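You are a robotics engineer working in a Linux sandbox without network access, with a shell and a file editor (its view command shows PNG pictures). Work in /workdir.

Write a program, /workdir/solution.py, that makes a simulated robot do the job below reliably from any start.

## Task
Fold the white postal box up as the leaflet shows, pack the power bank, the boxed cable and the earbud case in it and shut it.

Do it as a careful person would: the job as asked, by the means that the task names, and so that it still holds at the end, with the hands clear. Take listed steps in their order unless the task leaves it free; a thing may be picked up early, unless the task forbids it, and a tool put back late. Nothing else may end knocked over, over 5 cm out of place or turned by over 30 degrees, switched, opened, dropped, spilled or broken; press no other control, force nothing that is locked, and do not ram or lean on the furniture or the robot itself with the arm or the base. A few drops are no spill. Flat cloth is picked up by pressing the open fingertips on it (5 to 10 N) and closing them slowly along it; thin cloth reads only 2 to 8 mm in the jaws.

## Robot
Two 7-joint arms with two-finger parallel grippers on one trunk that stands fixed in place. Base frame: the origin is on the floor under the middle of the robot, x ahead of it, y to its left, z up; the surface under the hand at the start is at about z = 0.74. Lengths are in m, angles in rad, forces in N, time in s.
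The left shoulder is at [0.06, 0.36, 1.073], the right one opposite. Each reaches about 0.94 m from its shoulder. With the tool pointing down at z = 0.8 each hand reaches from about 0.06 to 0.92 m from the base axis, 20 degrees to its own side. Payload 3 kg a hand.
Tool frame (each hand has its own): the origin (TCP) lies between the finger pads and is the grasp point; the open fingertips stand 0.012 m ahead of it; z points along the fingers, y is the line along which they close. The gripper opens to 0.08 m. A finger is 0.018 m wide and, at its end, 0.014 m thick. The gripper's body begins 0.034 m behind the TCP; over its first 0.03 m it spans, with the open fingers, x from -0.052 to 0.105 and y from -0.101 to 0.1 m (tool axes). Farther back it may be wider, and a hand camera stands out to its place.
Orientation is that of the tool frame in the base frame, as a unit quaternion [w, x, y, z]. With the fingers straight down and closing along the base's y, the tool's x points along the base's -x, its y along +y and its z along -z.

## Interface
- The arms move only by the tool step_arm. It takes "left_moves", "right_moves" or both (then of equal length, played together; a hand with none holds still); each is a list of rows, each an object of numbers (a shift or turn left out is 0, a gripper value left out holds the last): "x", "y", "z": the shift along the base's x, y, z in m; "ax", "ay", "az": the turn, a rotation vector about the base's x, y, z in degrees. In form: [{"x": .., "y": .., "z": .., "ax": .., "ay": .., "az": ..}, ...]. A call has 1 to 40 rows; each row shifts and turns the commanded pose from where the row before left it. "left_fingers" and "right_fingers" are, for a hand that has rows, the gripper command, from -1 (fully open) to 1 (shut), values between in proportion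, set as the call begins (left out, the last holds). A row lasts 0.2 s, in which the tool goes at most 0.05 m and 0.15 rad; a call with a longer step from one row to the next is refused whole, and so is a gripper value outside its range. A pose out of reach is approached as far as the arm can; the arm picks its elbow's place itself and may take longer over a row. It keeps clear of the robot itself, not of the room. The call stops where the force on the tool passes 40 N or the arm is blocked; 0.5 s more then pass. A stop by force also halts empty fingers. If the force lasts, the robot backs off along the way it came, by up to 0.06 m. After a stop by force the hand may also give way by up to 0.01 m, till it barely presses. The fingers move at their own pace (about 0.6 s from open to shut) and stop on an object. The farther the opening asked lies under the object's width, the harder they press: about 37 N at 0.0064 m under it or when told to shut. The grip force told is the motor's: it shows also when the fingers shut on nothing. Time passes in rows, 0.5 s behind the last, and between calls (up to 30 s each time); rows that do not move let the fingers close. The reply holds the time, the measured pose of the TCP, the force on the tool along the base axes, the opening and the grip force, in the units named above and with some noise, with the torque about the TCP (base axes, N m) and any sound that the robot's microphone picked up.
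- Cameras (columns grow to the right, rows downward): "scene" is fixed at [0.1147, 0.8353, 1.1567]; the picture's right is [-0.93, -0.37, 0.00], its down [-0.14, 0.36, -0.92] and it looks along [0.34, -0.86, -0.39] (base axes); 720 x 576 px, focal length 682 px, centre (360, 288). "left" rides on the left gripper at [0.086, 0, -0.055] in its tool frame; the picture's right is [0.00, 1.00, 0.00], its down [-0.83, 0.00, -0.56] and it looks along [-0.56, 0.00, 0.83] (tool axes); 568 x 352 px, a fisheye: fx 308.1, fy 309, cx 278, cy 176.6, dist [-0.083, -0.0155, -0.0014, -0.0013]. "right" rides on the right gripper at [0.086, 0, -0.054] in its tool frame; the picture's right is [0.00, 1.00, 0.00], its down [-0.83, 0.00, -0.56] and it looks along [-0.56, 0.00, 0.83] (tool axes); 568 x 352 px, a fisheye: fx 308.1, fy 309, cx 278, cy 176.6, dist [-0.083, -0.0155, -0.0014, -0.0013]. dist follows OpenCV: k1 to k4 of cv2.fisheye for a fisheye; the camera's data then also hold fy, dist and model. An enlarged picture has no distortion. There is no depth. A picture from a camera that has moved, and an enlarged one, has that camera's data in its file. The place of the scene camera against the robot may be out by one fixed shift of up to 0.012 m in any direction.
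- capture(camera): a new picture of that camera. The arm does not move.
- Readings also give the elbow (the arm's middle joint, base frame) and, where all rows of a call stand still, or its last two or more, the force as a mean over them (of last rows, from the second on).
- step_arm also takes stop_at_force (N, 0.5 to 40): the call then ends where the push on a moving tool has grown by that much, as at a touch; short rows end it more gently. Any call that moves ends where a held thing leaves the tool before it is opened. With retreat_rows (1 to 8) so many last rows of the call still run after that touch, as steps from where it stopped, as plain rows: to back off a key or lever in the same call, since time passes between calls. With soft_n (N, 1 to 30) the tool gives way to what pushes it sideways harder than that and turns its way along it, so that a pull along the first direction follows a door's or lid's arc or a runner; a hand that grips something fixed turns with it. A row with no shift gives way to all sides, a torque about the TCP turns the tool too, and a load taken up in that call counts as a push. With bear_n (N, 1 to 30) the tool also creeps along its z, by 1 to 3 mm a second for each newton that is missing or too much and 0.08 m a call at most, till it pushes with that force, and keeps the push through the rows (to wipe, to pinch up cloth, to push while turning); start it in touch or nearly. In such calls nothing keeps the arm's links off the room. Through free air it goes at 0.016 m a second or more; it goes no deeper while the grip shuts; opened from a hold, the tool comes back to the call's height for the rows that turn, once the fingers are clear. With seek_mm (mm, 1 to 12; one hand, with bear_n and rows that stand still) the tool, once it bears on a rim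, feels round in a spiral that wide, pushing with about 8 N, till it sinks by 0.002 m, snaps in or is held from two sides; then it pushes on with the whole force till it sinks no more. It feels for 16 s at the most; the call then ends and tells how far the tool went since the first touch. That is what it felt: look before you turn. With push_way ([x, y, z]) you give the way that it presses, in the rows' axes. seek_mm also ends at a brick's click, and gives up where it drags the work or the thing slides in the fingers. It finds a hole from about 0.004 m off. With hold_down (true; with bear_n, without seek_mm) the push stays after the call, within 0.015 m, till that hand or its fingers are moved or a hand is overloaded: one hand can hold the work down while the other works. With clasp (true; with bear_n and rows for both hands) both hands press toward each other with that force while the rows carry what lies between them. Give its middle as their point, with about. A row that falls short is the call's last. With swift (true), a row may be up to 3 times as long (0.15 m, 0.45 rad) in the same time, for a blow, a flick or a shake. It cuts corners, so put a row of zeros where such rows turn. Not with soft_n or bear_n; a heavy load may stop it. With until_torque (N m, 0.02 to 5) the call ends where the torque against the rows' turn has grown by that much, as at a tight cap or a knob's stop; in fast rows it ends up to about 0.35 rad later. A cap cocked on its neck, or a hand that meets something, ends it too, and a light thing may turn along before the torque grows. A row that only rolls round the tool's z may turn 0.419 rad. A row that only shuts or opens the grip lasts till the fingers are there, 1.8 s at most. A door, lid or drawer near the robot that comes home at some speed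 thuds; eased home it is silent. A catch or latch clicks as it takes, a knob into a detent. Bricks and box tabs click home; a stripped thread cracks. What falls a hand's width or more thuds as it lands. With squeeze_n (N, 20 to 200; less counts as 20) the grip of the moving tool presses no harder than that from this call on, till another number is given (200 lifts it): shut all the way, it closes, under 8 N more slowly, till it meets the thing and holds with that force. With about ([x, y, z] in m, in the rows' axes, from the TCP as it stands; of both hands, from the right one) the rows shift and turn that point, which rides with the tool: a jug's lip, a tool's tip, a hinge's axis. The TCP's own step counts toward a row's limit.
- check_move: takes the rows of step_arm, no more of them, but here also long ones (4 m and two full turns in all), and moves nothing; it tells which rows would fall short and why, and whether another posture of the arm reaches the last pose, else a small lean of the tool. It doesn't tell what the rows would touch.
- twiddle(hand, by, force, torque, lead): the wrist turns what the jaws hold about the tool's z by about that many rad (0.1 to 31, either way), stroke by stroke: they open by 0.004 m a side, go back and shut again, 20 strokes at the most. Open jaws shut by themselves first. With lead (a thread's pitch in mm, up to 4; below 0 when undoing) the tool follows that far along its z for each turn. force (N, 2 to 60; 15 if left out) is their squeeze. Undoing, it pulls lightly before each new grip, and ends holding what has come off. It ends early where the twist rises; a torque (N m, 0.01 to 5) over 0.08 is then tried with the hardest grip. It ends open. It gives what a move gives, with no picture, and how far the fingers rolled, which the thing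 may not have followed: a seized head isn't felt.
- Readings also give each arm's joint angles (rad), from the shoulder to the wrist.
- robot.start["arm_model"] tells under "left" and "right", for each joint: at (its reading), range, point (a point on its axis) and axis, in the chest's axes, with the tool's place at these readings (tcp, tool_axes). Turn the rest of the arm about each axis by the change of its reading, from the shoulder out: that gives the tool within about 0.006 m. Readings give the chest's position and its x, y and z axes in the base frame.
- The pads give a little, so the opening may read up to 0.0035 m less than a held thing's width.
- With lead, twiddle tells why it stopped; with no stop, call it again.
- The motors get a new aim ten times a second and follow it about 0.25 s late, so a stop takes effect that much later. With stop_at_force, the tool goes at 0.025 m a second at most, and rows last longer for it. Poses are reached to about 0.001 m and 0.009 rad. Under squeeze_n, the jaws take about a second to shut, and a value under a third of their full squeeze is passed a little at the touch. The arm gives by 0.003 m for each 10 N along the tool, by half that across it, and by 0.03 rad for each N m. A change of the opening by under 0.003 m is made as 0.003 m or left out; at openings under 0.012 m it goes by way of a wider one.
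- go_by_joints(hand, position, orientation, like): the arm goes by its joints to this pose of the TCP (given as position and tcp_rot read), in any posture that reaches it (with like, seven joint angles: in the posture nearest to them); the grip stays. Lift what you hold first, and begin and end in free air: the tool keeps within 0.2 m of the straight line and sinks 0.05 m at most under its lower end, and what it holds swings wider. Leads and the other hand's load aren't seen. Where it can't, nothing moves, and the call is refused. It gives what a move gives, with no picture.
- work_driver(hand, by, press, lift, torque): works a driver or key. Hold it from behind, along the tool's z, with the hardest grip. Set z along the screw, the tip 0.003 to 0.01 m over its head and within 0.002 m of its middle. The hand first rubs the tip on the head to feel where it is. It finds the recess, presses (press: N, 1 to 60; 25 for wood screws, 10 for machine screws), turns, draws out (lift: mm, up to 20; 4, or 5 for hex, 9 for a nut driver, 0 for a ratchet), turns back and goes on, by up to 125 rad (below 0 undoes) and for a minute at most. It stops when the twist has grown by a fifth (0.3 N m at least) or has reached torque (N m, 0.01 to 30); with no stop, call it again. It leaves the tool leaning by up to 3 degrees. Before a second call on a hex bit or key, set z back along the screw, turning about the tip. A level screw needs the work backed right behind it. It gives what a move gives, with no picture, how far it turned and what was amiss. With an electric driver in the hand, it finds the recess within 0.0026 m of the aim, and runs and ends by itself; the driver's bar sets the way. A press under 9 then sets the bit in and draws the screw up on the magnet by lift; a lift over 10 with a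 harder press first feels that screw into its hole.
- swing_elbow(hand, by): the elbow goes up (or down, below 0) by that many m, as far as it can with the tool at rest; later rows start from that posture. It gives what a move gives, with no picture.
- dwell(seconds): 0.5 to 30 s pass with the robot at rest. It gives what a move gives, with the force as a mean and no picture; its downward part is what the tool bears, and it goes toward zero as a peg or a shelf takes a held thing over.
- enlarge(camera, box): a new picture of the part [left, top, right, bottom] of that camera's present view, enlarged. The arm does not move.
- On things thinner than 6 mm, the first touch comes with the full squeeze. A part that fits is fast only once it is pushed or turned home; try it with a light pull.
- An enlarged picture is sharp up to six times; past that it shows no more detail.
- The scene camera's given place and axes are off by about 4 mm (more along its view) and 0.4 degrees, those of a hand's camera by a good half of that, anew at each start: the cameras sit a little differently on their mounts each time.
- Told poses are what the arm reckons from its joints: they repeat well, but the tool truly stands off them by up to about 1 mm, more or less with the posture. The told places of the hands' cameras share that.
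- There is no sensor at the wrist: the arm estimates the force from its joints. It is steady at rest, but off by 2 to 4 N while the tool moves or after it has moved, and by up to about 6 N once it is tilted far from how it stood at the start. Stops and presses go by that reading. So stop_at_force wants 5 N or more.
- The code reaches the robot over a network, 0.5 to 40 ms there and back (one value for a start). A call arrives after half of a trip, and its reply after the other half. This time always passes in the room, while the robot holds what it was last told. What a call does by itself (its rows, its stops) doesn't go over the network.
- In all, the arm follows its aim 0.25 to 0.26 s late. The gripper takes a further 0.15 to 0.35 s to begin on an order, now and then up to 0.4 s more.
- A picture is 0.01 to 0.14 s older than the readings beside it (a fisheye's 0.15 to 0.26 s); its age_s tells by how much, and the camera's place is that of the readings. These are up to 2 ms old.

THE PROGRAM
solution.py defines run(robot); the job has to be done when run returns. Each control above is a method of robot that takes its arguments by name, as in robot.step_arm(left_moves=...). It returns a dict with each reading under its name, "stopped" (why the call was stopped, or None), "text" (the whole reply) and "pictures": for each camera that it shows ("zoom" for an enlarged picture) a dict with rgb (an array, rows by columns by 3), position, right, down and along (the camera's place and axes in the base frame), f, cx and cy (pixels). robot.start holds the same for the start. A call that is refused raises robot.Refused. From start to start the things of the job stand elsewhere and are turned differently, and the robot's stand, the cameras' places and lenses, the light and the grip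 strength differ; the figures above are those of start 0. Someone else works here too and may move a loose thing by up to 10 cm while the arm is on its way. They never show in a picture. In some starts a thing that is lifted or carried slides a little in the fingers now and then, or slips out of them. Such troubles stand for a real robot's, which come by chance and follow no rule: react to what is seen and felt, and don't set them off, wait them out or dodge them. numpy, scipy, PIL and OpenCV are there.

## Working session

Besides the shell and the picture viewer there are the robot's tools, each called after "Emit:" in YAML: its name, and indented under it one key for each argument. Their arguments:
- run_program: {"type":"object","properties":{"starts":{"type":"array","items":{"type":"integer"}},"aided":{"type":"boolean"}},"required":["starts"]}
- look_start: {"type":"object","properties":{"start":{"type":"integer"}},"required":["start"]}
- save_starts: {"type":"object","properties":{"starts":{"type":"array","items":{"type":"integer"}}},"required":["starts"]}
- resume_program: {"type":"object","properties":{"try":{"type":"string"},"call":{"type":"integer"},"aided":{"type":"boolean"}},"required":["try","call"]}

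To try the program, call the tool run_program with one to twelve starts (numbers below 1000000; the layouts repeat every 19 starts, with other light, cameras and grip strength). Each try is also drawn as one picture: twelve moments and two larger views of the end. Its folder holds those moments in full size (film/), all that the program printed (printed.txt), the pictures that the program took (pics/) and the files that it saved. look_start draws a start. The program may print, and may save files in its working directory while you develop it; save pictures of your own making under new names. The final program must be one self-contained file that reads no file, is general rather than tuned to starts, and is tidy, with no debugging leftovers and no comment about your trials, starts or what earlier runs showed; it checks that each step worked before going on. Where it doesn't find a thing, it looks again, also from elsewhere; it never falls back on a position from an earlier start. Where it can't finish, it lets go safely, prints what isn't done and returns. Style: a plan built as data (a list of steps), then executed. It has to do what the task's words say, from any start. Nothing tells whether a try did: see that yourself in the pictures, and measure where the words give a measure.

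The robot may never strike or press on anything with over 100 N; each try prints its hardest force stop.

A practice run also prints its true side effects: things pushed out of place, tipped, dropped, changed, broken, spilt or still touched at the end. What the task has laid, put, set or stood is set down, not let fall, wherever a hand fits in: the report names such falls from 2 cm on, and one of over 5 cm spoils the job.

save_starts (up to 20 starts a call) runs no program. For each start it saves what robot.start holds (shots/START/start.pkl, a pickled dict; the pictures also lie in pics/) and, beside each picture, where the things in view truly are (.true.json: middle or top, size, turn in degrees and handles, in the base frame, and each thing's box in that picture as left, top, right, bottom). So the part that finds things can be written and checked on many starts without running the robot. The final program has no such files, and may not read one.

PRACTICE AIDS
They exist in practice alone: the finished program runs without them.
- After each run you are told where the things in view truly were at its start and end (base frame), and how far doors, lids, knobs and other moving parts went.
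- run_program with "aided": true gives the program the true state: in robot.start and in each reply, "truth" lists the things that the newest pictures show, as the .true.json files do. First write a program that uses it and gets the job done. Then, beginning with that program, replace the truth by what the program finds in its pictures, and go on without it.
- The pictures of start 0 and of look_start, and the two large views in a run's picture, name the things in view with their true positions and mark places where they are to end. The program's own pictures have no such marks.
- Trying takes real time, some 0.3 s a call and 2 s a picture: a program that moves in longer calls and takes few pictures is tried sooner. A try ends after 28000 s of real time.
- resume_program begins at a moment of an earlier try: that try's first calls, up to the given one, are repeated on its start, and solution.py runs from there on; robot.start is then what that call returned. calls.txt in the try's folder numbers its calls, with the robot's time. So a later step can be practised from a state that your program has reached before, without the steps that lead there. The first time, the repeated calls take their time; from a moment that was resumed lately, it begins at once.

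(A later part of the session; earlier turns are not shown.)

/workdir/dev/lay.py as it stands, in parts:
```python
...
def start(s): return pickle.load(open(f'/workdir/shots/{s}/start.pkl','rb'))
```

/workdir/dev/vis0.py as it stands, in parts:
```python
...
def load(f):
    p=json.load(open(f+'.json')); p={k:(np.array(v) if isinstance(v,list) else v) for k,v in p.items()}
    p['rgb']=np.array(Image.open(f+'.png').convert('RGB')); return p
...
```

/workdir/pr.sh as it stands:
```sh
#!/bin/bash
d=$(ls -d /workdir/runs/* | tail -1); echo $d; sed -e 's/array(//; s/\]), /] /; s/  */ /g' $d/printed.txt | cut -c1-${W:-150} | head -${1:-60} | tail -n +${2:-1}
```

Emit:
resume_program:
  try: "058_start5"
  call: 208
  aided: true

```text
start 5: the program crashed; ended at 371 s after 26 calls; force stops 0; side effects: post box lid is still touched; picture: runs/059_start5/film.png
truly, at the start (base frame, m): white postal box middle [0.451, 0.046, 0.741], turned 2.0 degrees; power bank middle [0.5, 0.49, 0.75], turned 94.0 degrees; white postal box inside top [0.451, 0.047, 0.743], turned 2.0 degrees; boxed cable middle [0.575, -0.237, 0.75], turned 54.0 degrees; earbud case middle [0.457, -0.36, 0.75], turned -166.0 degrees; white postal box right lid wing middle [0.558, 0.246, 0.741], turned to 0.0 degrees (shut 90.0, open 0.0); box leaflet middle [0.844, 0.251, 0.873], turned -95.0 degrees; white postal box inner wall middle [0.457, -0.105, 0.741], turned to 0.0 degrees (shut 90.0, open 0.0); white postal box right back ear middle [0.572, 0.149, 0.741], turned to 0.0 degrees (shut 90.0, open 0.0); white postal box wall top middle [0.456, -0.079, 0.741], turned to -0.0 degrees (shut 90.0, open 0.0); white postal box right front ear middle [0.579, -0.052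, 0.741], turned to -0.0 degrees (shut 90.0, open 0.0); white postal box front wall middle [0.455, -0.054, 0.741], turned to -0.0 degrees (shut 90.0, open 0.0); white postal box lid middle [0.444, 0.239, 0.741], turned to 0.0 degrees (shut 90.0, open 0.0); white postal box lid flap middle [0.441, 0.328, 0.741], turned to 0.0 degrees (shut 90.0, open 0.0); white postal box back wall middle [0.448, 0.145, 0.741], turned to -0.0 degrees (shut 90.0, open 0.0); white postal box right side middle [0.575, 0.05, 0.741], turned to 0.0 degrees (shut 90.0, open 0.0)
truly, at the end (base frame, m): white postal box middle [0.452, 0.05, 0.742], turned 2.0 degrees; power bank middle [0.5, 0.49, 0.75], turned 94.0 degrees; white postal box inside top [0.452, 0.051, 0.743], turned 2.0 degrees; boxed cable middle [0.575, -0.237, 0.75], turned 54.0 degrees; earbud case middle [0.457, -0.36, 0.75], turned -166.0 degrees; white postal box lid middle [0.445, 0.243, 0.741], turned to 0.1 degrees (shut 90.0, open 0.0); white postal box back wall middle [0.449, 0.149, 0.741], turned to -0.0 degrees (shut 90.0, open 0.0); white postal box right lid wing middle [0.541, 0.249, 0.759], turned to 94.7 degrees (shut 90.0, open 0.0); white postal box right back ear middle [0.526, 0.125, 0.764], turned to 91.2 degrees (shut 90.0, open 0.0); white postal box lid flap middle [0.442, 0.332, 0.742], turned to 0.1 degrees (shut 90.0, open 0.0); white postal box left back ear middle [0.374, 0.12, 0.763], turned to 90.9 degrees (shut 90.0, open 0.0); white postal box left lid wing middle [0.331, 0.242, 0.742], turned to 0.1 degrees (shut 90.0, open 0.0); white postal box right side middle [0.554, 0.053, 0.764], turned to 88.9 degrees (shut 90.0, open 0.0); white postal box left side middle [0.351, 0.046, 0.764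], turned to 91.6 degrees (shut 90.0, open 0.0); white postal box inner wall middle [0.455, -0.02, 0.765], turned to 97.3 degrees (shut 90.0, open 0.0); white postal box wall top middle [0.455, -0.024, 0.787], turned to 81.7 degrees (shut 90.0, open 0.0)
truly, parts that move: white postal box right lid wing turns from 90 (shut) to 0 (open) degrees: 0 at the start, 0 to 158.7 on the way, 94.7 at the end; white postal box inner wall turns from 90 (shut) to 0 (open) degrees: 0 at the start, 0 to 97.3 on the way, 97.3 at the end; white postal box right back ear turns from 90 (shut) to 0 (open) degrees: 0 at the start, -18 to 155.5 on the way, 91.2 at the end; white postal box wall top turns from 90 (shut) to 0 (open) degrees: -0 at the start, -0 to 81.7 on the way, 81.7 at the end; white postal box right front ear turns from 90 (shut) to 0 (open) degrees: -0 at the start, -0 to 89.6 on the way, 89.6 at the end; white postal box front wall turns from 90 (shut) to 0 (open) degrees: -0 at the start, -0 to 89.4 on the way, 89.4 at the end; white postal box lid turns from 90 (shut) to 0 (open) degrees: 0 at the start, 0 to 0.1 on the way, 0.1 at the end; white postal box lid flap turns from 90 (shut) to 0 (open) degrees: 0 at the start, 0 to 0.1 on the way, 0.1 at the end
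  ## look t=327 (array([-0.2,  0. ,  2. ]), 3.0, 0) rlwing=95 lbear=91 rbear=91 lside=92 rside=89 iwall=97 wtop=82 fwall=89
    lack 1.1 pad [42.8  0.6] cmd [35.  -0.5] tilt 1.7 F [15.5 16. ] [5, 55]
    up pad [18.1 26.6] cmd [16.6 27.3] tilt 3.2 F [ 2.  -0.8] [3, 55]
  ## up t=337 (array([-0. ,  0.3,  2. ]), 3.0, 0) rlwing=95 lbear=91 rbear=91 rside=89 lside=92 iwall=97 wtop=82 fwall=89
  ## look t=338 (array([-0. ,  0.3,  2. ]), 3.0, 0) rlwing=95 lbear=91 rbear=91 lside=92 rside=89 iwall=97 wtop=82 fwall=89
    over l [-30.9 218.3  17. ] err [-0.4  0.3 -0.9] F [-0.7  2.7 -0.1] o=79.9
  ## over t=345 (array([ 0.9, -0.8,  2. ]), 2.0, 0) rlwing=95 lbear=91 rbear=91 lside=92 rside=89 iwall=97 wtop=82 fwall=89
  ## look t=360 (array([-0.4, -0.5,  2. ]), 2.0, 0) rlwing=95 lbear=91 rbear=91 lside=92 rside=89 iwall=97 wtop=82 fwall=89
CALL 359.6 0.4524096062673934 0.05040676755461489 1.9789406972987975
    hold r [ 18.4 170.2   5.6] err [ 1.9  2.7 14.3] F [-1.9 -2.6 29. ] o=70.2
  ## look t=370 (array([-0.4, -0.4,  2. ]), 2.0, 0) rlwing=95 rbear=91 lbear=91 rside=89 lside=92 iwall=97 wtop=82 fwall=89
Traceback (most recent call last):
  File "solution.py", line 430, in run
    j.go(L,[b.pose((-60,340,SAFE),-90),b.pose((-60,340,SAFE),0)])
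    ~~~~^^^^^^^^^^^^^^^^^^^^^^^^^^^^^^^^^^^^^^^^^^^^^^^^^^^^^^^^^
  File "solution.py", line 209, in go
    self.arms.move({hand: poses}, **options)
    ~~~~~~~~~~~~~~^^^^^^^^^^^^^^^^^^^^^^^^^^
  File "solution.py", line 85, in move
    raise Failed("the arm stopped: %s" % trouble)
<run_path>.Failed: the arm stopped: row 1 (row 1: joint 6, 7 at its end (1 is at the shoulder); short by 0.01 m and 0.052 rad)
```

```bash
cd /workdir && ./pr.sh 10
```

```text
/workdir/runs/059_start5
 ## look t=327 ([-0.2, 0. , 2. ] 3.0, 0) rlwing=95 lbear=91 rbear=91 lside=92 rside=89 iwall=97 wtop=82 fwall=89
 lack 1.1 pad [42.8 0.6] cmd [35. -0.5] tilt 1.7 F [15.5 16. ] [5, 55]
 up pad [18.1 26.6] cmd [16.6 27.3] tilt 3.2 F [ 2. -0.8] [3, 55]
 ## up t=337 ([-0. , 0.3, 2. ] 3.0, 0) rlwing=95 lbear=91 rbear=91 rside=89 lside=92 iwall=97 wtop=82 fwall=89
 ## look t=338 ([-0. , 0.3, 2. ] 3.0, 0) rlwing=95 lbear=91 rbear=91 lside=92 rside=89 iwall=97 wtop=82 fwall=89
 over l [-30.9 218.3 17. ] err [-0.4 0.3 -0.9] F [-0.7 2.7 -0.1] o=79.9
 ## over t=345 ([ 0.9, -0.8, 2. ] 2.0, 0) rlwing=95 lbear=91 rbear=91 lside=92 rside=89 iwall=97 wtop=82 fwall=89
 ## look t=360 ([-0.4, -0.5, 2. ] 2.0, 0) rlwing=95 lbear=91 rbear=91 lside=92 rside=89 iwall=97 wtop=82 fwall=89
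CALL 359.6 0.4524096062673934 0.05040676755461489 1.9789406972987975
 hold r [ 18.4 170.2 5.6] err [ 1.9 2.7 14.3] F [-1.9 -2.6 29. ] o=70.2
```

```bash
cd /workdir && cat dev/kin.py dev/kin2.py dev/post.py | head -120; python3 -c "
import pickle
s=pickle.load(open('shots/5/start.pkl','rb'))
for j in s['arm_model']['left']['joints'] if 'joints' in s['arm_model']['left'] else s['arm_model']['left'].items(): print(j)"
```

```text
import pickle,numpy as np
from scipy.spatial.transform import Rotation as R
from scipy.optimize import least_squares
M=pickle.load(open('/workdir/runs/013_start18/log.pkl','rb'))[0]
CH=np.array([0,0,1.073])
def fk(h,q):
    m=M[h]; Rm=np.eye(3); t=np.zeros(3); pts=[];axs=[]
    for i in range(7):
        p=np.array(m['point'][i]); a=np.array(m['axis'][i]); a=a/np.linalg.norm(a)
        pts.append(Rm@p+t+CH); axs.append(Rm@a)
        r=R.from_rotvec(a*(q[i]-m['at'][i])).as_matrix()
        t=Rm@(p-r@p)+t; Rm=Rm@r
    return np.array(pts),np.array(axs),Rm@np.array(m['tcp'])+t+CH,Rm@np.array(m['tool_axes']).T
def ik(h,pose,like,w=0.02):
    like=np.array(like,float); lo,hi=np.array(M[h]['range']).T
    def f(q,w):
        _,_,p,r=fk(h,q)
        return np.r_[(p-pose[0])*5,R.from_matrix(r@pose[1].T).as_rotvec(),w*(q-like)]
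    s=least_squares(f,np.clip(like,lo+1e-3,hi-1e-3),bounds=(lo,hi),args=(w,))
    like=s.x; s=least_squares(f,s.x,bounds=(lo,hi),args=(0.002,))
    return s.x,np.linalg.norm(s.fun[:6])
def seg(a,b,c,d):
    s=np.linspace(0,1,25)[:,None]; P=a+(b-a)*s; Q=c+(d-c)*s
    return np.linalg.norm(P[:,None]-Q[None],axis=2).min()
def segs(h,q):
    pts,axs,p,r=fk(h,q); z=r[:,2]
    top=p-0.207*z
    return dict(fore=(pts[3],pts[4]),w6=(pts[4]-0.03*axs[5],pts[4]+0.03*axs[5]),l7=(top-0.03*z,p-0.11*z),hand=(p-0.065*z-0.07*r[:,1],p-0.065*z+0.07*r[:,1]))
def dists(ql,qr):
    A=segs('left',ql);B=segs('right',qr)
    return {(a,b):seg(*A[a],*B[b]) for a in A for b in B}
if __name__=='__main__':
    np.set_printoptions(precision=3,suppress=True,linewidth=200)
    log=pickle.load(open('/workdir/runs/013_start18/log.pkl','rb'))[1]
    for i,l in enumerate(log):
        if 'left' not in l['goal'] and len(l['goal']['right']) and l['goal']['right'][-1][0][1]>l['aim0']['right'][0][1]:
            d=dists(l['q']['left'],l['q']['right']); k=sorted(d,key=d.get)[:4]
            print(i,'guard' if any('reach' in e for e in l['extra']) else 'force','%2.0f'%np.linalg.norm(l['F']['right']),[(a+'-'+b,int(1000*d[a,b])) for a,b in k])
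    q,e=ik('right',(np.array([.55,-.03,.76]),np.diag([-1.,1,-1])),[.5,.5,0,2,0,.7,0]);print(q,e)
    d=dists([0.778,0.532,0.056,2.3,-0.087,0.309,-0.592],[0.897,0.597,-0.361,2.201,1.276,0.574,-2.189]);print([(a+'-'+b,int(1000*d[a,b])) for a,b in sorted(d,key=d.get)[:4]])
def swivel(h,q):
    pts,_,_,_=fk(h,q); u=pts[4]-pts[0]; u/=np.linalg.norm(u); e=pts[3]-pts[0]; e-=u*(e@u)
    up=np.array([0,0,1.])-u*u[2]; up/=np.linalg.norm(up); out=np.cross(up,u)*(1 if h=='left' else -1)
    return np.degrees(np.arctan2(e@out,e@up))
def iks(h,pose,sw,like):
    lo,hi=np.array(M[h]['range']).T
    def f(q):
        _,_,p,r=fk(h,q)
        return np.r_[(p-pose[0])*5,R.from_matrix(r@pose[1].T).as_rotvec(),0.1*np.radians(swivel(h,q)-sw)]
    s=least_squares(f,np.clip(like,lo+1e-3,hi-1e-3),bounds=(lo,hi))
    return s.x,np.linalg.norm(s.fun[:6])
RAD=dict(hand=42,l7=53,w6=55,fore=60)
def margin(ql,qr):
    d=dists(ql,qr); m={k:1000*v-RAD[k[0]]-RAD[k[1]] for k,v in d.items()}; k=min(m,key=m.get); return m[k],k
import sys,pickle; sys.path.insert(0,'/workdir/dev')
from kin import *
def caps(h,q,s=1,pil=45):
    pts,axs,p,r=fk(h,q); z=r[:,2]; w=pts[4]
    f=axs[4]*np.sign(axs[4]@(w-pts[3])); a6=axs[5]*s
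    top=p-0.2104*z; d=r[:,0]*np.cos(np.radians(pil))+r[:,1]*np.sin(np.radians(pil))
    return dict(el=(pts[3]-0.06*axs[3],pts[3]+0.06*axs[3],60),f0=(w-0.31*f,w-0.21*f,60),f1=(w-0.2*f+0.08*a6,w-0.06*f+0.08*a6,25),
      w6=(w-0.01*a6,w+0.07*a6,50),l7=(top-0.06*z,top+0.08*z,40),pil=(top+0.082*z+0.055*d,top+0.082*z+0.065*d,30),br=(w,top,45))
def gaps(ql,qr,sl=1,sr=1,pil=45):
    A=caps('left',ql,sl,pil);B=caps('right',qr,sr,pil)
    return {(a,b):1000*seg(*A[a][:2],*B[b][:2])-A[a][2]-B[b][2] for a in A for b in B}
if __name__=='__main__':
    ev=[(why=='guard' or 'row' in tag,tag,ql,qr) for f in ('039','040') for tag,why,pl,pr,ql,qr in pickle.load(open('/workdir/runs/%s_start5/guard.pkl'%f,'rb'))]
    log=pickle.load(open('/workdir/runs/013_start18/log.pkl','rb'))[1]
    ev+=[(True,'013',l['q']['left'],l['q']['right']) for l in log if any('reach' in e for e in l['extra'])]
    for sl in (1,-1):
      for sr in (1,-1):
        for pil in (45,135,-45,-135):
            g=[min(gaps(ql,qr,sl,sr,pil).values()) for e,t,ql,qr in ev]
            a=np.array([x for x,e in zip(g,ev) if e[0]]); b=np.array([x for x,e in zip(g,ev) if not e[0]])
            print(sl,sr,pil,np.round(a).astype(int),'free min',np.round(np.sort(b)[:4]))
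import sys; sys.path.insert(0,'/workdir/dev')
from kin2 import *
exec(open('/workdir/dev/core.py').read())
np.set_printoptions(precision=2,suppress=True,linewidth=200)
def clear(ql,qr):
    g={}
    for sl in (1,-1):
        for sr in (1,-1):
            for k,v in gaps(ql,qr,sl,sr).items():
                if 'pil' not in k: g[k]=min(g.get(k,999),v)
    k=min(g,key=g.get); return '%4.0f %s-%s'%(g[k],*k)
if __name__=='__main__':
  for bx in (0.42,0.5,0.62):
    b=Frame(bx,-0.03,0)
    for sw in (0,20,40,60):
        ql,e=iks('left',b.pose((0,28,6),-90,(0,20)),sw,[0,.5,-.3,2.2,0,.5,1]); out=[]
        qr=[0,.5,.3,2.2,0,.5,-1]
        for x in (105,70,-105):
            qr,e2=iks('right',b.pose((x,-30,20),90,(0,-22)),sw,qr); out.append(clear(ql,qr)+' e%.2f'%e2)
            if x==105: q1=qr
        print(bx,sw,'e%.2f'%e,out,ql,q1)
  print(np.array(M['left']['range']).T)
('at', [0.09355, 0.17069, 0.09268, 2.07048, -0.0199, 0.90094, 0.1974])
('range', [[-2.86234, 2.86234], [-1.72788, 1.72788], [-2.86234, 2.86234], [0.10472, 3.03687], [-2.86234, 2.86234], [-0.57596, 3.12414], [-3.64774, 2.07694]])
('point', [[0.06, 0.36, 0.0], [0.06, 0.36, 0.0], [0.1134, 0.355, 0.3114], [0.1933, 0.3398, 0.2975], [0.5391, 0.2724, 0.1238], [0.5391, 0.2724, 0.1238], [0.6254, 0.2551, 0.0168]])
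('axis', [[0.0, 0.0, -1.0], [0.0934, 0.9956, 0.0], [-0.1691, 0.0159, -0.9855], [0.1838, 0.9828, -0.0157], [-0.7688, 0.1537, 0.6207], [0.196, 0.9806, -0.0001], [-0.0002, 0.0002, 1.0]])
('slides', [False, False, False, False, False, False, False])
('tcp', [0.6254, 0.2551, -0.0832])
('tool_axes', [[-1.0, -0.0002, -0.0002], [-0.0002, 1.0, -0.0002], [0.0002, -0.0002, -1.0]])
```

View /workdir/pics/lay.png

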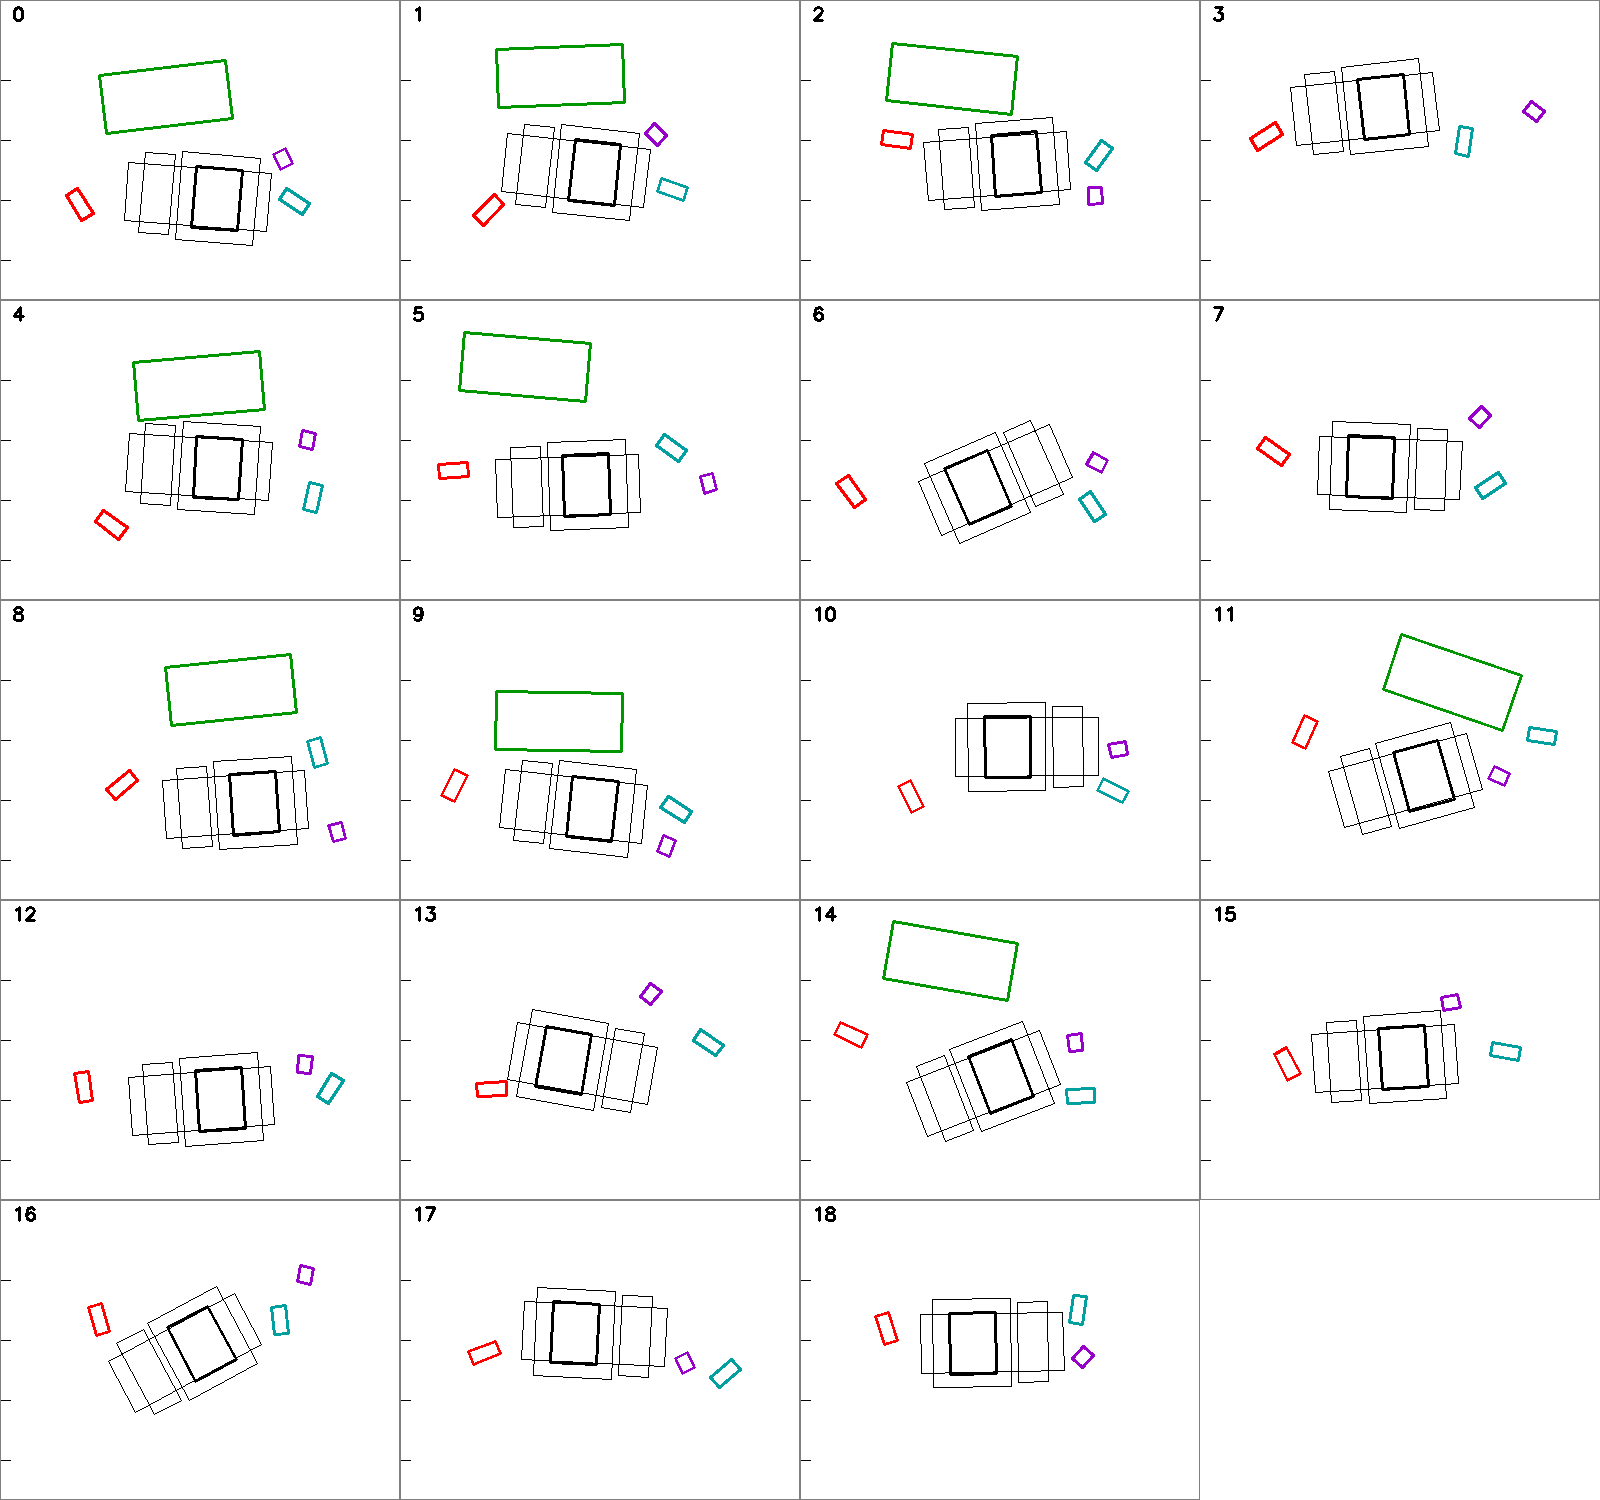

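```bash
cd /workdir && ls && ls dev && cat dev/core.py
```

```text
__pycache__
dev
mk.sh
pics
pr.sh
runs
shots
solution.py
start0
summ.py
core.py
core_old.py
dbg.py
e1.py
e10.py
e11.py
e12.py
e13.py
e14.py
e15.py
e16.py
e17.py
e18.py
e19.py
e2.py
e20.py
e21.py
e22.py
e23.py
e3.py
e4.py
e5.py
e6.py
e7.py
e8.py
e9.py
fold.py
fold_old.py
fold_onehand.py
g1.py
g2.py
kin.py
kin2.py
lay.py
lib0.py
o1.py
o2.py
pinch.py
piv.py
post.py
vis0.py
"""Fold the postal box, pack the three things in it and shut it."""
import cv2
import numpy as np
from scipy.spatial.transform import Rotation

HANDS = ("left", "right")
TABLE_Z = 0.74
DOWN = np.diag([-1.0, 1.0, -1.0])
ELBOW_OUT = [-1.0, 0.65, 1.35, 2.5, -0.85, 0.85, -0.6]
TIP = 12            # the fingertips stand this far ahead of the TCP


def sin(degrees):
    return np.sin(np.radians(degrees))


def cos(degrees):
    return np.cos(np.radians(degrees))


def turn(axis, degrees):
    return Rotation.from_euler(axis, degrees, degrees=True).as_matrix()


def steps(first, last, most):
    """Values from first to last, both included, at most `most` apart."""
    return np.linspace(first, last, int(np.ceil(abs(last - first) / most)) + 1)


class Failed(Exception):
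    """A step did not do what it should."""


# ---------------------------------------------------------------- moving the arms

class Arms:
    """Turns lists of poses (place in m, rotation matrix) into rows for step_arm."""

    def __init__(self, robot):
        self.robot = robot
        self.last = robot.start
        self.aim = {hand: self.pose(hand) for hand in HANDS}

    def pose(self, hand):
        w, x, y, z = self.last[hand + "_tcp_rot"]
        return np.array(self.last[hand + "_position"]), Rotation.from_quat([x, y, z, w]).as_matrix()

    def force(self, hand):
        return np.array(self.last[hand + "_force"])

    def opening(self, hand):
        return 1000 * self.last[hand + "_opening"]

    def rows(self, hand, poses, pace, spin):
        """The poses passed row by row, no more than `pace` mm and `spin` degrees apart."""
        out, (p, r) = [], self.aim[hand]
        for q, s in poses:
            w = Rotation.from_matrix(s @ r.T).as_rotvec()
            n = int(np.ceil(max(1e-6, 1000 * np.linalg.norm(q - p) / pace, np.degrees(np.linalg.norm(w)) / spin)))
            out += [(p + (q - p) * k / n, Rotation.from_rotvec(w * k / n).as_matrix() @ r) for k in range(1, n + 1)]
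            p, r = q, s
        return out

    def deltas(self, hand, path):
        out, (p, r) = [], self.aim[hand]
        for q, s in path:
            w = Rotation.from_matrix(s @ r.T).as_rotvec(degrees=True)
            out.append(dict(zip(("x", "y", "z", "ax", "ay", "az"), map(float, (*(q - p), *w)))))
            p, r = q, s
        return out

    def move(self, goals, pace=40, spin=8, jaws=None, rest=0, **options):
        """Takes each hand of `goals` through its poses; `jaws` gives openings in mm."""
        paths = {hand: self.rows(hand, poses or [self.aim[hand]], pace, spin) for hand, poses in goals.items()}
        length = max(map(len, paths.values())) + rest
        paths = {hand: path + [path[-1]] * (length - len(path)) for hand, path in paths.items()}
        for hand, width in (jaws or {}).items():
            options[hand + "_fingers"] = float(1 - width / 40)
        for i in range(0, length, 40):
            moves = {hand + "_moves": self.deltas(hand, path[i:i + 40]) for hand, path in paths.items()}
            self.last = self.robot.step_arm(**moves, **options)
            trouble = self.last["stopped"] or next((v for k, v in self.last.items() if "out of reach" in k), None)
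            if trouble:
                self.aim.update({hand: self.pose(hand) for hand in paths})
                raise Failed("the arm stopped: %s" % trouble)
            self.aim.update({hand: path[i:i + 40][-1] for hand, path in paths.items()})

    def spread(self, hand):
        """Takes the hand to its waiting place with the elbow out, which leaves room for the other wrist."""
        side = 1 if hand == "left" else -1
        x, y, z, w = Rotation.from_matrix(turn("z", -90 * side) @ DOWN).as_quat()
        self.last = self.robot.go_by_joints(hand=hand, position=[0.45, 0.16 * side, 0.952], orientation=[w, x, y, z], like=ELBOW_OUT)
        self.aim[hand] = self.pose(hand)

    def grip(self, hand, width, **options):
        self.move({hand: []}, jaws={hand: width}, **options)

    def wait(self, seconds):
        self.last = self.robot.dwell(seconds=seconds)


class Frame:
    """The box's own axes, in mm: origin on the table under the middle of its floor, x away from
    the robot, y toward the lid. With the lid on the robot's right they are a mirror image, and
    the two arms swap their parts."""

    def __init__(self, x, y, yaw, table=TABLE_Z):
        self.x, self.y, self.yaw, self.table = x, y, yaw, table
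        self.mirror = 1 if cos(yaw) > 0 else -1
        self.origin = np.array([x, y, table])
        self.axes = turn("z", yaw) @ np.diag([self.mirror, 1, 1])
        self.lid_hand, self.front_hand = HANDS[::self.mirror]

    def world(self, point):
        return self.origin + np.asarray(point, float) @ self.axes.T / 1000

    def local(self, point):
        return 1000 * (np.asarray(point, float) - self.origin) @ self.axes

    def pose(self, point, yaw, lean=(0, 0), part=(0, 0)):
        """The tool's pose that puts a part of the fingertips at `point`. The fingers point down, the
        camera is toward -x turned by `yaw`, and the wrist leans toward +x and +y by `lean` degrees.
        `part` is the way from the middle of the tips to that part, before the leaning."""
        tilt = turn("y", lean[0]) @ turn("x", -lean[1])
        place = np.asarray(point, float) - tilt @ [*part, -TIP]
        return self.world(place), self.axes @ tilt @ turn("z", yaw) @ DOWN @ np.diag([1, self.mirror, 1])
```

```bash
cd /workdir && cat dev/fold.py
```

```text
# ---------------------------------------------------------------- the folding moves

DBG_STEP = 99
CARD = 2.8
FINGER = 14
HALF = 1.4          # half the card's thickness; the creases lie this high over the table
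FRONT = (45, 6.9, 43.5)         # front wall, wall top and inner wall
SAFE = 80           # fingertips travel at this height


def chain(lengths, angles):
    """The end of a row of panels folded by `angles`: how far out, how high, and its slope."""
    slopes = np.cumsum(angles)
    return np.dot(lengths, cos(slopes)), np.dot(lengths, sin(slopes)), slopes[-1]


class Flap:
    """A flap's place, and how the outer finger's pad meets its edge."""

    def __init__(self, box, hinge, out, yaw, aside, width=80):
        self.box, self.hinge, self.out = box, np.array(hinge), np.array(out)
        self.yaw, self.aside, self.width = yaw, aside, width

    def pose(self, along, up, tilt=3.5):
        camera = -np.array([cos(self.yaw), sin(self.yaw)])
        part = self.width / 2 * self.out + 8.5 * np.sign(self.aside) * camera
        return self.box.pose((*(self.hinge + along * self.out), up), self.yaw, self.aside * camera + tilt * self.out, part)


class Job:
    def __init__(self, robot):
        self.robot = robot
        self.arms = Arms(robot)
        self.box = self.anchor = None

    def go(self, hand, poses, **options):
        self.arms.move({hand: poses}, **options)

    def rise(self, hand, height=SAFE, **options):
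        place, rot = self.arms.aim[hand]
        place = np.array([*place[:2], max(place[2], self.box.table + (height + TIP) / 1000)])
        self.go(hand, [(place, rot)], **options)

    def aside(self, pose, y):
        """The same pose at travelling height in the lane at y."""
        x, _, z = self.box.local(pose[0])
        return self.box.world((x, y, max(z, SAFE + TIP))), pose[1]

    def leave(self, hand, lane):
        self.rise(hand)
        self.go(hand, [self.aside(self.arms.aim[hand], lane)])

    def hold(self, hand, x, y, yaw, lean=(0, 0), force=28, width=80):
        pose = self.box.pose
        self.go(hand, [pose((x, y, SAFE), yaw, lean), pose((x, y, 14), yaw, lean)], jaws={hand: width})
        free = self.arms.force(hand)
        self.go(hand, [pose((x, y, 2.8 - 0.22 * force), yaw, lean)], pace=4, rest=1)
        for _ in range(3):
            lack = [0, 0, force] - (self.arms.force(hand) - free * [1, 1, 0])
            if np.abs(lack).max() < 3:
                break
            place, rot = self.arms.aim[hand]
            self.go(hand, [(place - lack * [0.0003, 0.0003, 0.00025], rot)], pace=3, rest=1)
        self.anchor = hand, self.arms.pose(hand), self.box
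        tell(self, hand, 'hold')

    def follow_holder(self):
        hand, (place, rot), box = self.anchor
        now, turned = self.arms.pose(hand)
        spin = Rotation.from_matrix(turned @ rot.T).as_rotvec(degrees=True)[2]
        origin = now + TIP / 1000 * turned[:, 2] + turn("z", spin) @ (box.origin - place - TIP / 1000 * rot[:, 2])
        self.box = Frame(*origin[:2], box.yaw + spin, box.table)

    def look(self):
        T = peek(self, 'look')
        self.box = true_frame(T)
        if self.anchor:
            self.anchor = self.anchor[0], self.arms.pose(self.anchor[0]), self.box

    def meet_edge(self, hand, flap, length, push):
        """Sets the pad's corner on the table beside the flap's edge and pushes it against that edge.
        Returns how far inside the edge the hand is then aimed, and the force read in free air."""
        out = self.box.axes @ [*flap.out, 0]
        self.go(hand, [flap.pose(length + 6, 8)], pace=20)
        free = self.arms.force(hand)
        self.go(hand, [flap.pose(length + 5, -0.5)], pace=3)
        inset = 2
        for _ in range(7):
            self.go(hand, [flap.pose(length - inset, -0.5)], pace=2)
            lack = push - (self.arms.force(hand) - free) @ out
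            pad(self, hand, flap, 'lack %.1f' % lack)
            if lack < 2:
                break
            inset += min(0.35 * lack, 3.5)
        return inset, free

    def lift_flap(self, hand, flap, edges, push):
        """Pushes the pad against the flap's edge and takes it along `edges` by friction."""
        length = edges[0][0]
        inset, free = self.meet_edge(hand, flap, length, push)
        give, path = 0.45 * push, []
        for along, up, slope in edges[1:]:
            lead = min(slope / 4, 4)
            path.append(flap.pose(along - give * cos(slope) - lead * sin(slope) + give - inset, up - give * sin(slope) + lead * cos(slope) - 0.5))
        for i in range(0, len(path), DBG_STEP):
            self.go(hand, path[i:i + DBG_STEP], pace=6)
            pad(self, hand, flap, 'up'); peek(self, 'up')
        self.go(hand, [flap.pose(length + 6, 0.7 * up)], pace=10)

    def lift_side(self, side):
        hand = self.box.front_hand
        flap = Flap(self.box, (101.6 * side, -32), (side, 0), 90, 22)
        above = flap.pose(51, SAFE)
        self.go(hand, [self.aside(above, -120), above], jaws={hand: 80})
        self.lift_flap(hand, flap, [chain([45], [a]) for a in steps(0, 60, 5)], 14)
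        self.leave(hand, -120)

    def push_flap(self, hand, flap, length, last, dwell):
        """Pushes a flap that stands a little open on to `last` degrees and lets it come back."""
        radius = length - 8

        def behind(a):
            if a <= 90:
                return flap.pose((length - 3) * cos(a) + HALF * sin(a), max(2.0, HALF + length * sin(a) - 8 - 6 * cos(a)))
            return flap.pose(radius * cos(a) + HALF * sin(a), HALF + radius * sin(a) - HALF * cos(a))

        self.go(hand, [flap.pose(length + 8, 20), flap.pose(length + 6, 3)], pace=15)
        self.go(hand, [behind(a) for a in steps(18, last, 7)], pace=7)
        tell(self, hand, 'over'); peek(self, 'over')
        if dwell:
            self.arms.wait(dwell)
        self.go(hand, [behind(a) for a in steps(last, max(10, last * 0.5 - 12), 12)[1:]], pace=15)
        self.follow_holder()

    def fold_side(self, side):
        hand = self.box.front_hand
        flap = Flap(self.box, (101.6 * side, -52), (side, 0), 90, 20)
        above = flap.pose(53, SAFE)
        self.go(hand, [self.aside(above, -110), above], jaws={hand: 80})
        self.push_flap(hand, flap, 45, 161, 15)
        self.leave(hand, -110)

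    def fold_ear(self, side, end, last=154):
        """end: -1 for a front ear, 1 for a back ear. The shut fingers lean away from the ear, so
        that they push it low down and don't tip the side that it hangs on."""
        hand = self.box.front_hand

        def behind(a, gap=0, z=11):
            off = 8.7 * abs(cos(a)) + 13 * abs(sin(a)) + HALF + gap
            inward, outward = 36 * sin(a) - off * cos(a), 36 * cos(a) + off * sin(a)
            return self.box.pose((side * (101.6 - inward), end * (73.1 + outward), z), 0, (side * 6 * cos(a), end * 17 * max(sin(a), 0)))

        self.go(hand, [behind(-40, 4, SAFE)], jaws={hand: 0})
        self.go(hand, [behind(-40, 4)], pace=25)
        self.go(hand, [behind(a) for a in steps(-40, last, 10)], pace=9)
        tell(self, hand, 'ear'); peek(self, 'ear over')
        self.arms.wait(6)
        self.go(hand, [behind(a) for a in steps(last, 65, 15)[1:]], pace=15)
        self.rise(hand)

    def lift_front(self):
        hand = self.box.front_hand
        flap = Flap(self.box, (18, -76.6), (0, -1), 0, 22, 60)
        self.go(hand, [flap.pose(102, SAFE)], jaws={hand: 60})
        self.lift_flap(hand, flap, [chain(FRONT, (0, a, min(a, 16))) for a in steps(0, 30, 4)], 13)

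    def raise_front(self):
        hand = self.box.front_hand
        flap = Flap(self.box, (0, -76.6), (0, -1), 0, 0, 45)

        def behind(angles, inset, tilt):
            along, up, slope = chain(FRONT, angles)
            steep = max(slope, 90 - tilt)
            along += HALF * sin(slope) - inset * cos(slope) - 9 * cos(steep)
            up += HALF - HALF * cos(slope) - inset * sin(slope) - 9 * sin(steep)
            return flap.pose(along, max(up, FINGER * sin(tilt)), tilt)

        self.go(hand, [flap.pose(103, 20, 6), flap.pose(101, 1, 6)], pace=12, jaws={hand: 45})
        for part in ([behind((0, 6, 5), 5, 6), behind((1, 11, 9), 6, 6), behind((3, 16, 14), 5, 12)], [behind((9, 19, 16), 3, 22), behind((20, 19, 16), 1, 32)],
                     [behind((a, 18, 15), 0, 35) for a in steps(28, 68, 8)]):
            self.go(hand, part, pace=6, spin=5)
            pad(self, hand, flap, 'front up'); peek(self, 'front up')
        self.arms.wait(4)
        self.go(hand, [behind((a, 10, 5), -3, 35) for a in (60, 40, 20)], pace=15)
        peek(self, 'front rests')

    def insist(self, hand, pose, **options):
        """Goes on to the pose where the card, slipping under the finger, ends the move early."""
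        for _ in range(3):
            try:
                return self.go(hand, [pose], **options)
            except Failed as stop:
                print('   !!', stop)
                trouble = stop
        raise trouble

    def roll_front(self):
        """The inner finger pushes the front up and folds it over the ears while the outer one keeps it
        upright. The hand then slides down over the double wall and squeezes its tabs into their slots."""
        hand = self.box.front_hand

        def inner_tip(y, z, tilt, width):
            return self.box.pose((0, y, z), 0, (0, -tilt), (0, width / 2))

        def behind(angles, gap=0):
            along, up, slope = chain((*FRONT[:2], 24), angles)
            off = HALF + gap + FINGER * max(0, sin(slope + 35))
            return inner_tip(-76.6 - along - off * sin(slope), max(HALF + up - off * cos(slope), 34), 35, 36)

        start = behind((30, 8, 6), 14)
        self.go(hand, [self.aside(start, -200)], jaws={hand: 36})
        self.go(hand, [start], pace=20)
        self.go(hand, [behind((a, 18, 14)) for a in steps(36, 85, 6)], pace=7)
        for y, z, tilt, width in ((-46, 66, 35, 36), (-54, 58, 35, 36), (-53, 50, 32, 33), (-50.5, 38, 28, 32)):
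            self.insist(hand, inner_tip(y, z, tilt, width), pace=3, spin=3, jaws={hand: width})
            tell(self, hand, 'down'); peek(self, 'down')
        self.leave(self.box.lid_hand, 190)
        for y, z, tilt, width in ((-50, 22, 8, 29), (-49.5, 11, -10, 29)):
            self.insist(hand, inner_tip(y, z, tilt, width), pace=3, spin=3, jaws={hand: width})
            tell(self, hand, 'down'); peek(self, 'down')
        for width in (23, 17, 0):
            self.insist(hand, self.box.pose((0, -81, 15), 0, (0, 10), (0, -max(width, 13) / 2)), pace=3, spin=3, jaws={hand: width})
            tell(self, hand, 'pinch'); peek(self, 'pinch')
        self.insist(hand, self.box.pose((0, -73.2, 12), 0), pace=3, spin=3)
        self.insist(hand, self.box.pose((0, -73.2, 0), 0), pace=2, squeeze_n=20)
        tell(self, hand, 'level'); peek(self, 'level')
        self.arms.grip(hand, 40, squeeze_n=200)
        self.rise(hand)
        peek(self, 'open')

    def fold_wing(self, side):
        hand = self.box.lid_hand
        flap = Flap(self.box, (97 * side, 222), (side, 0), -90, 22)
        above = flap.pose(43, SAFE)
        self.go(hand, [self.aside(above, 290), above], jaws={hand: 80})
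        self.lift_flap(hand, flap, [chain([37], [a]) for a in steps(0, 60, 5)], 16)
        self.look()
        self.push_flap(hand, Flap(self.box, (97 * side, 226), (side, 0), -90, 20), 37, 160, 10)
        self.leave(hand, 290)

    def fold_flap(self):
        hand = self.box.lid_hand
        flap = Flap(self.box, (-12, 264.6), (0, 1), 0, 22, 60)
        above = flap.pose(43, SAFE)
        self.go(hand, [self.aside(above, 340), above], jaws={hand: 60})
        self.lift_flap(hand, flap, [chain([37], [a]) for a in steps(0, 60, 5)], 21)
        self.look()
        self.push_flap(hand, Flap(self.box, (-14, 264.6), (0, 1), 0, 20, 60), 37, 165, 15)
        self.leave(hand, 340)
```

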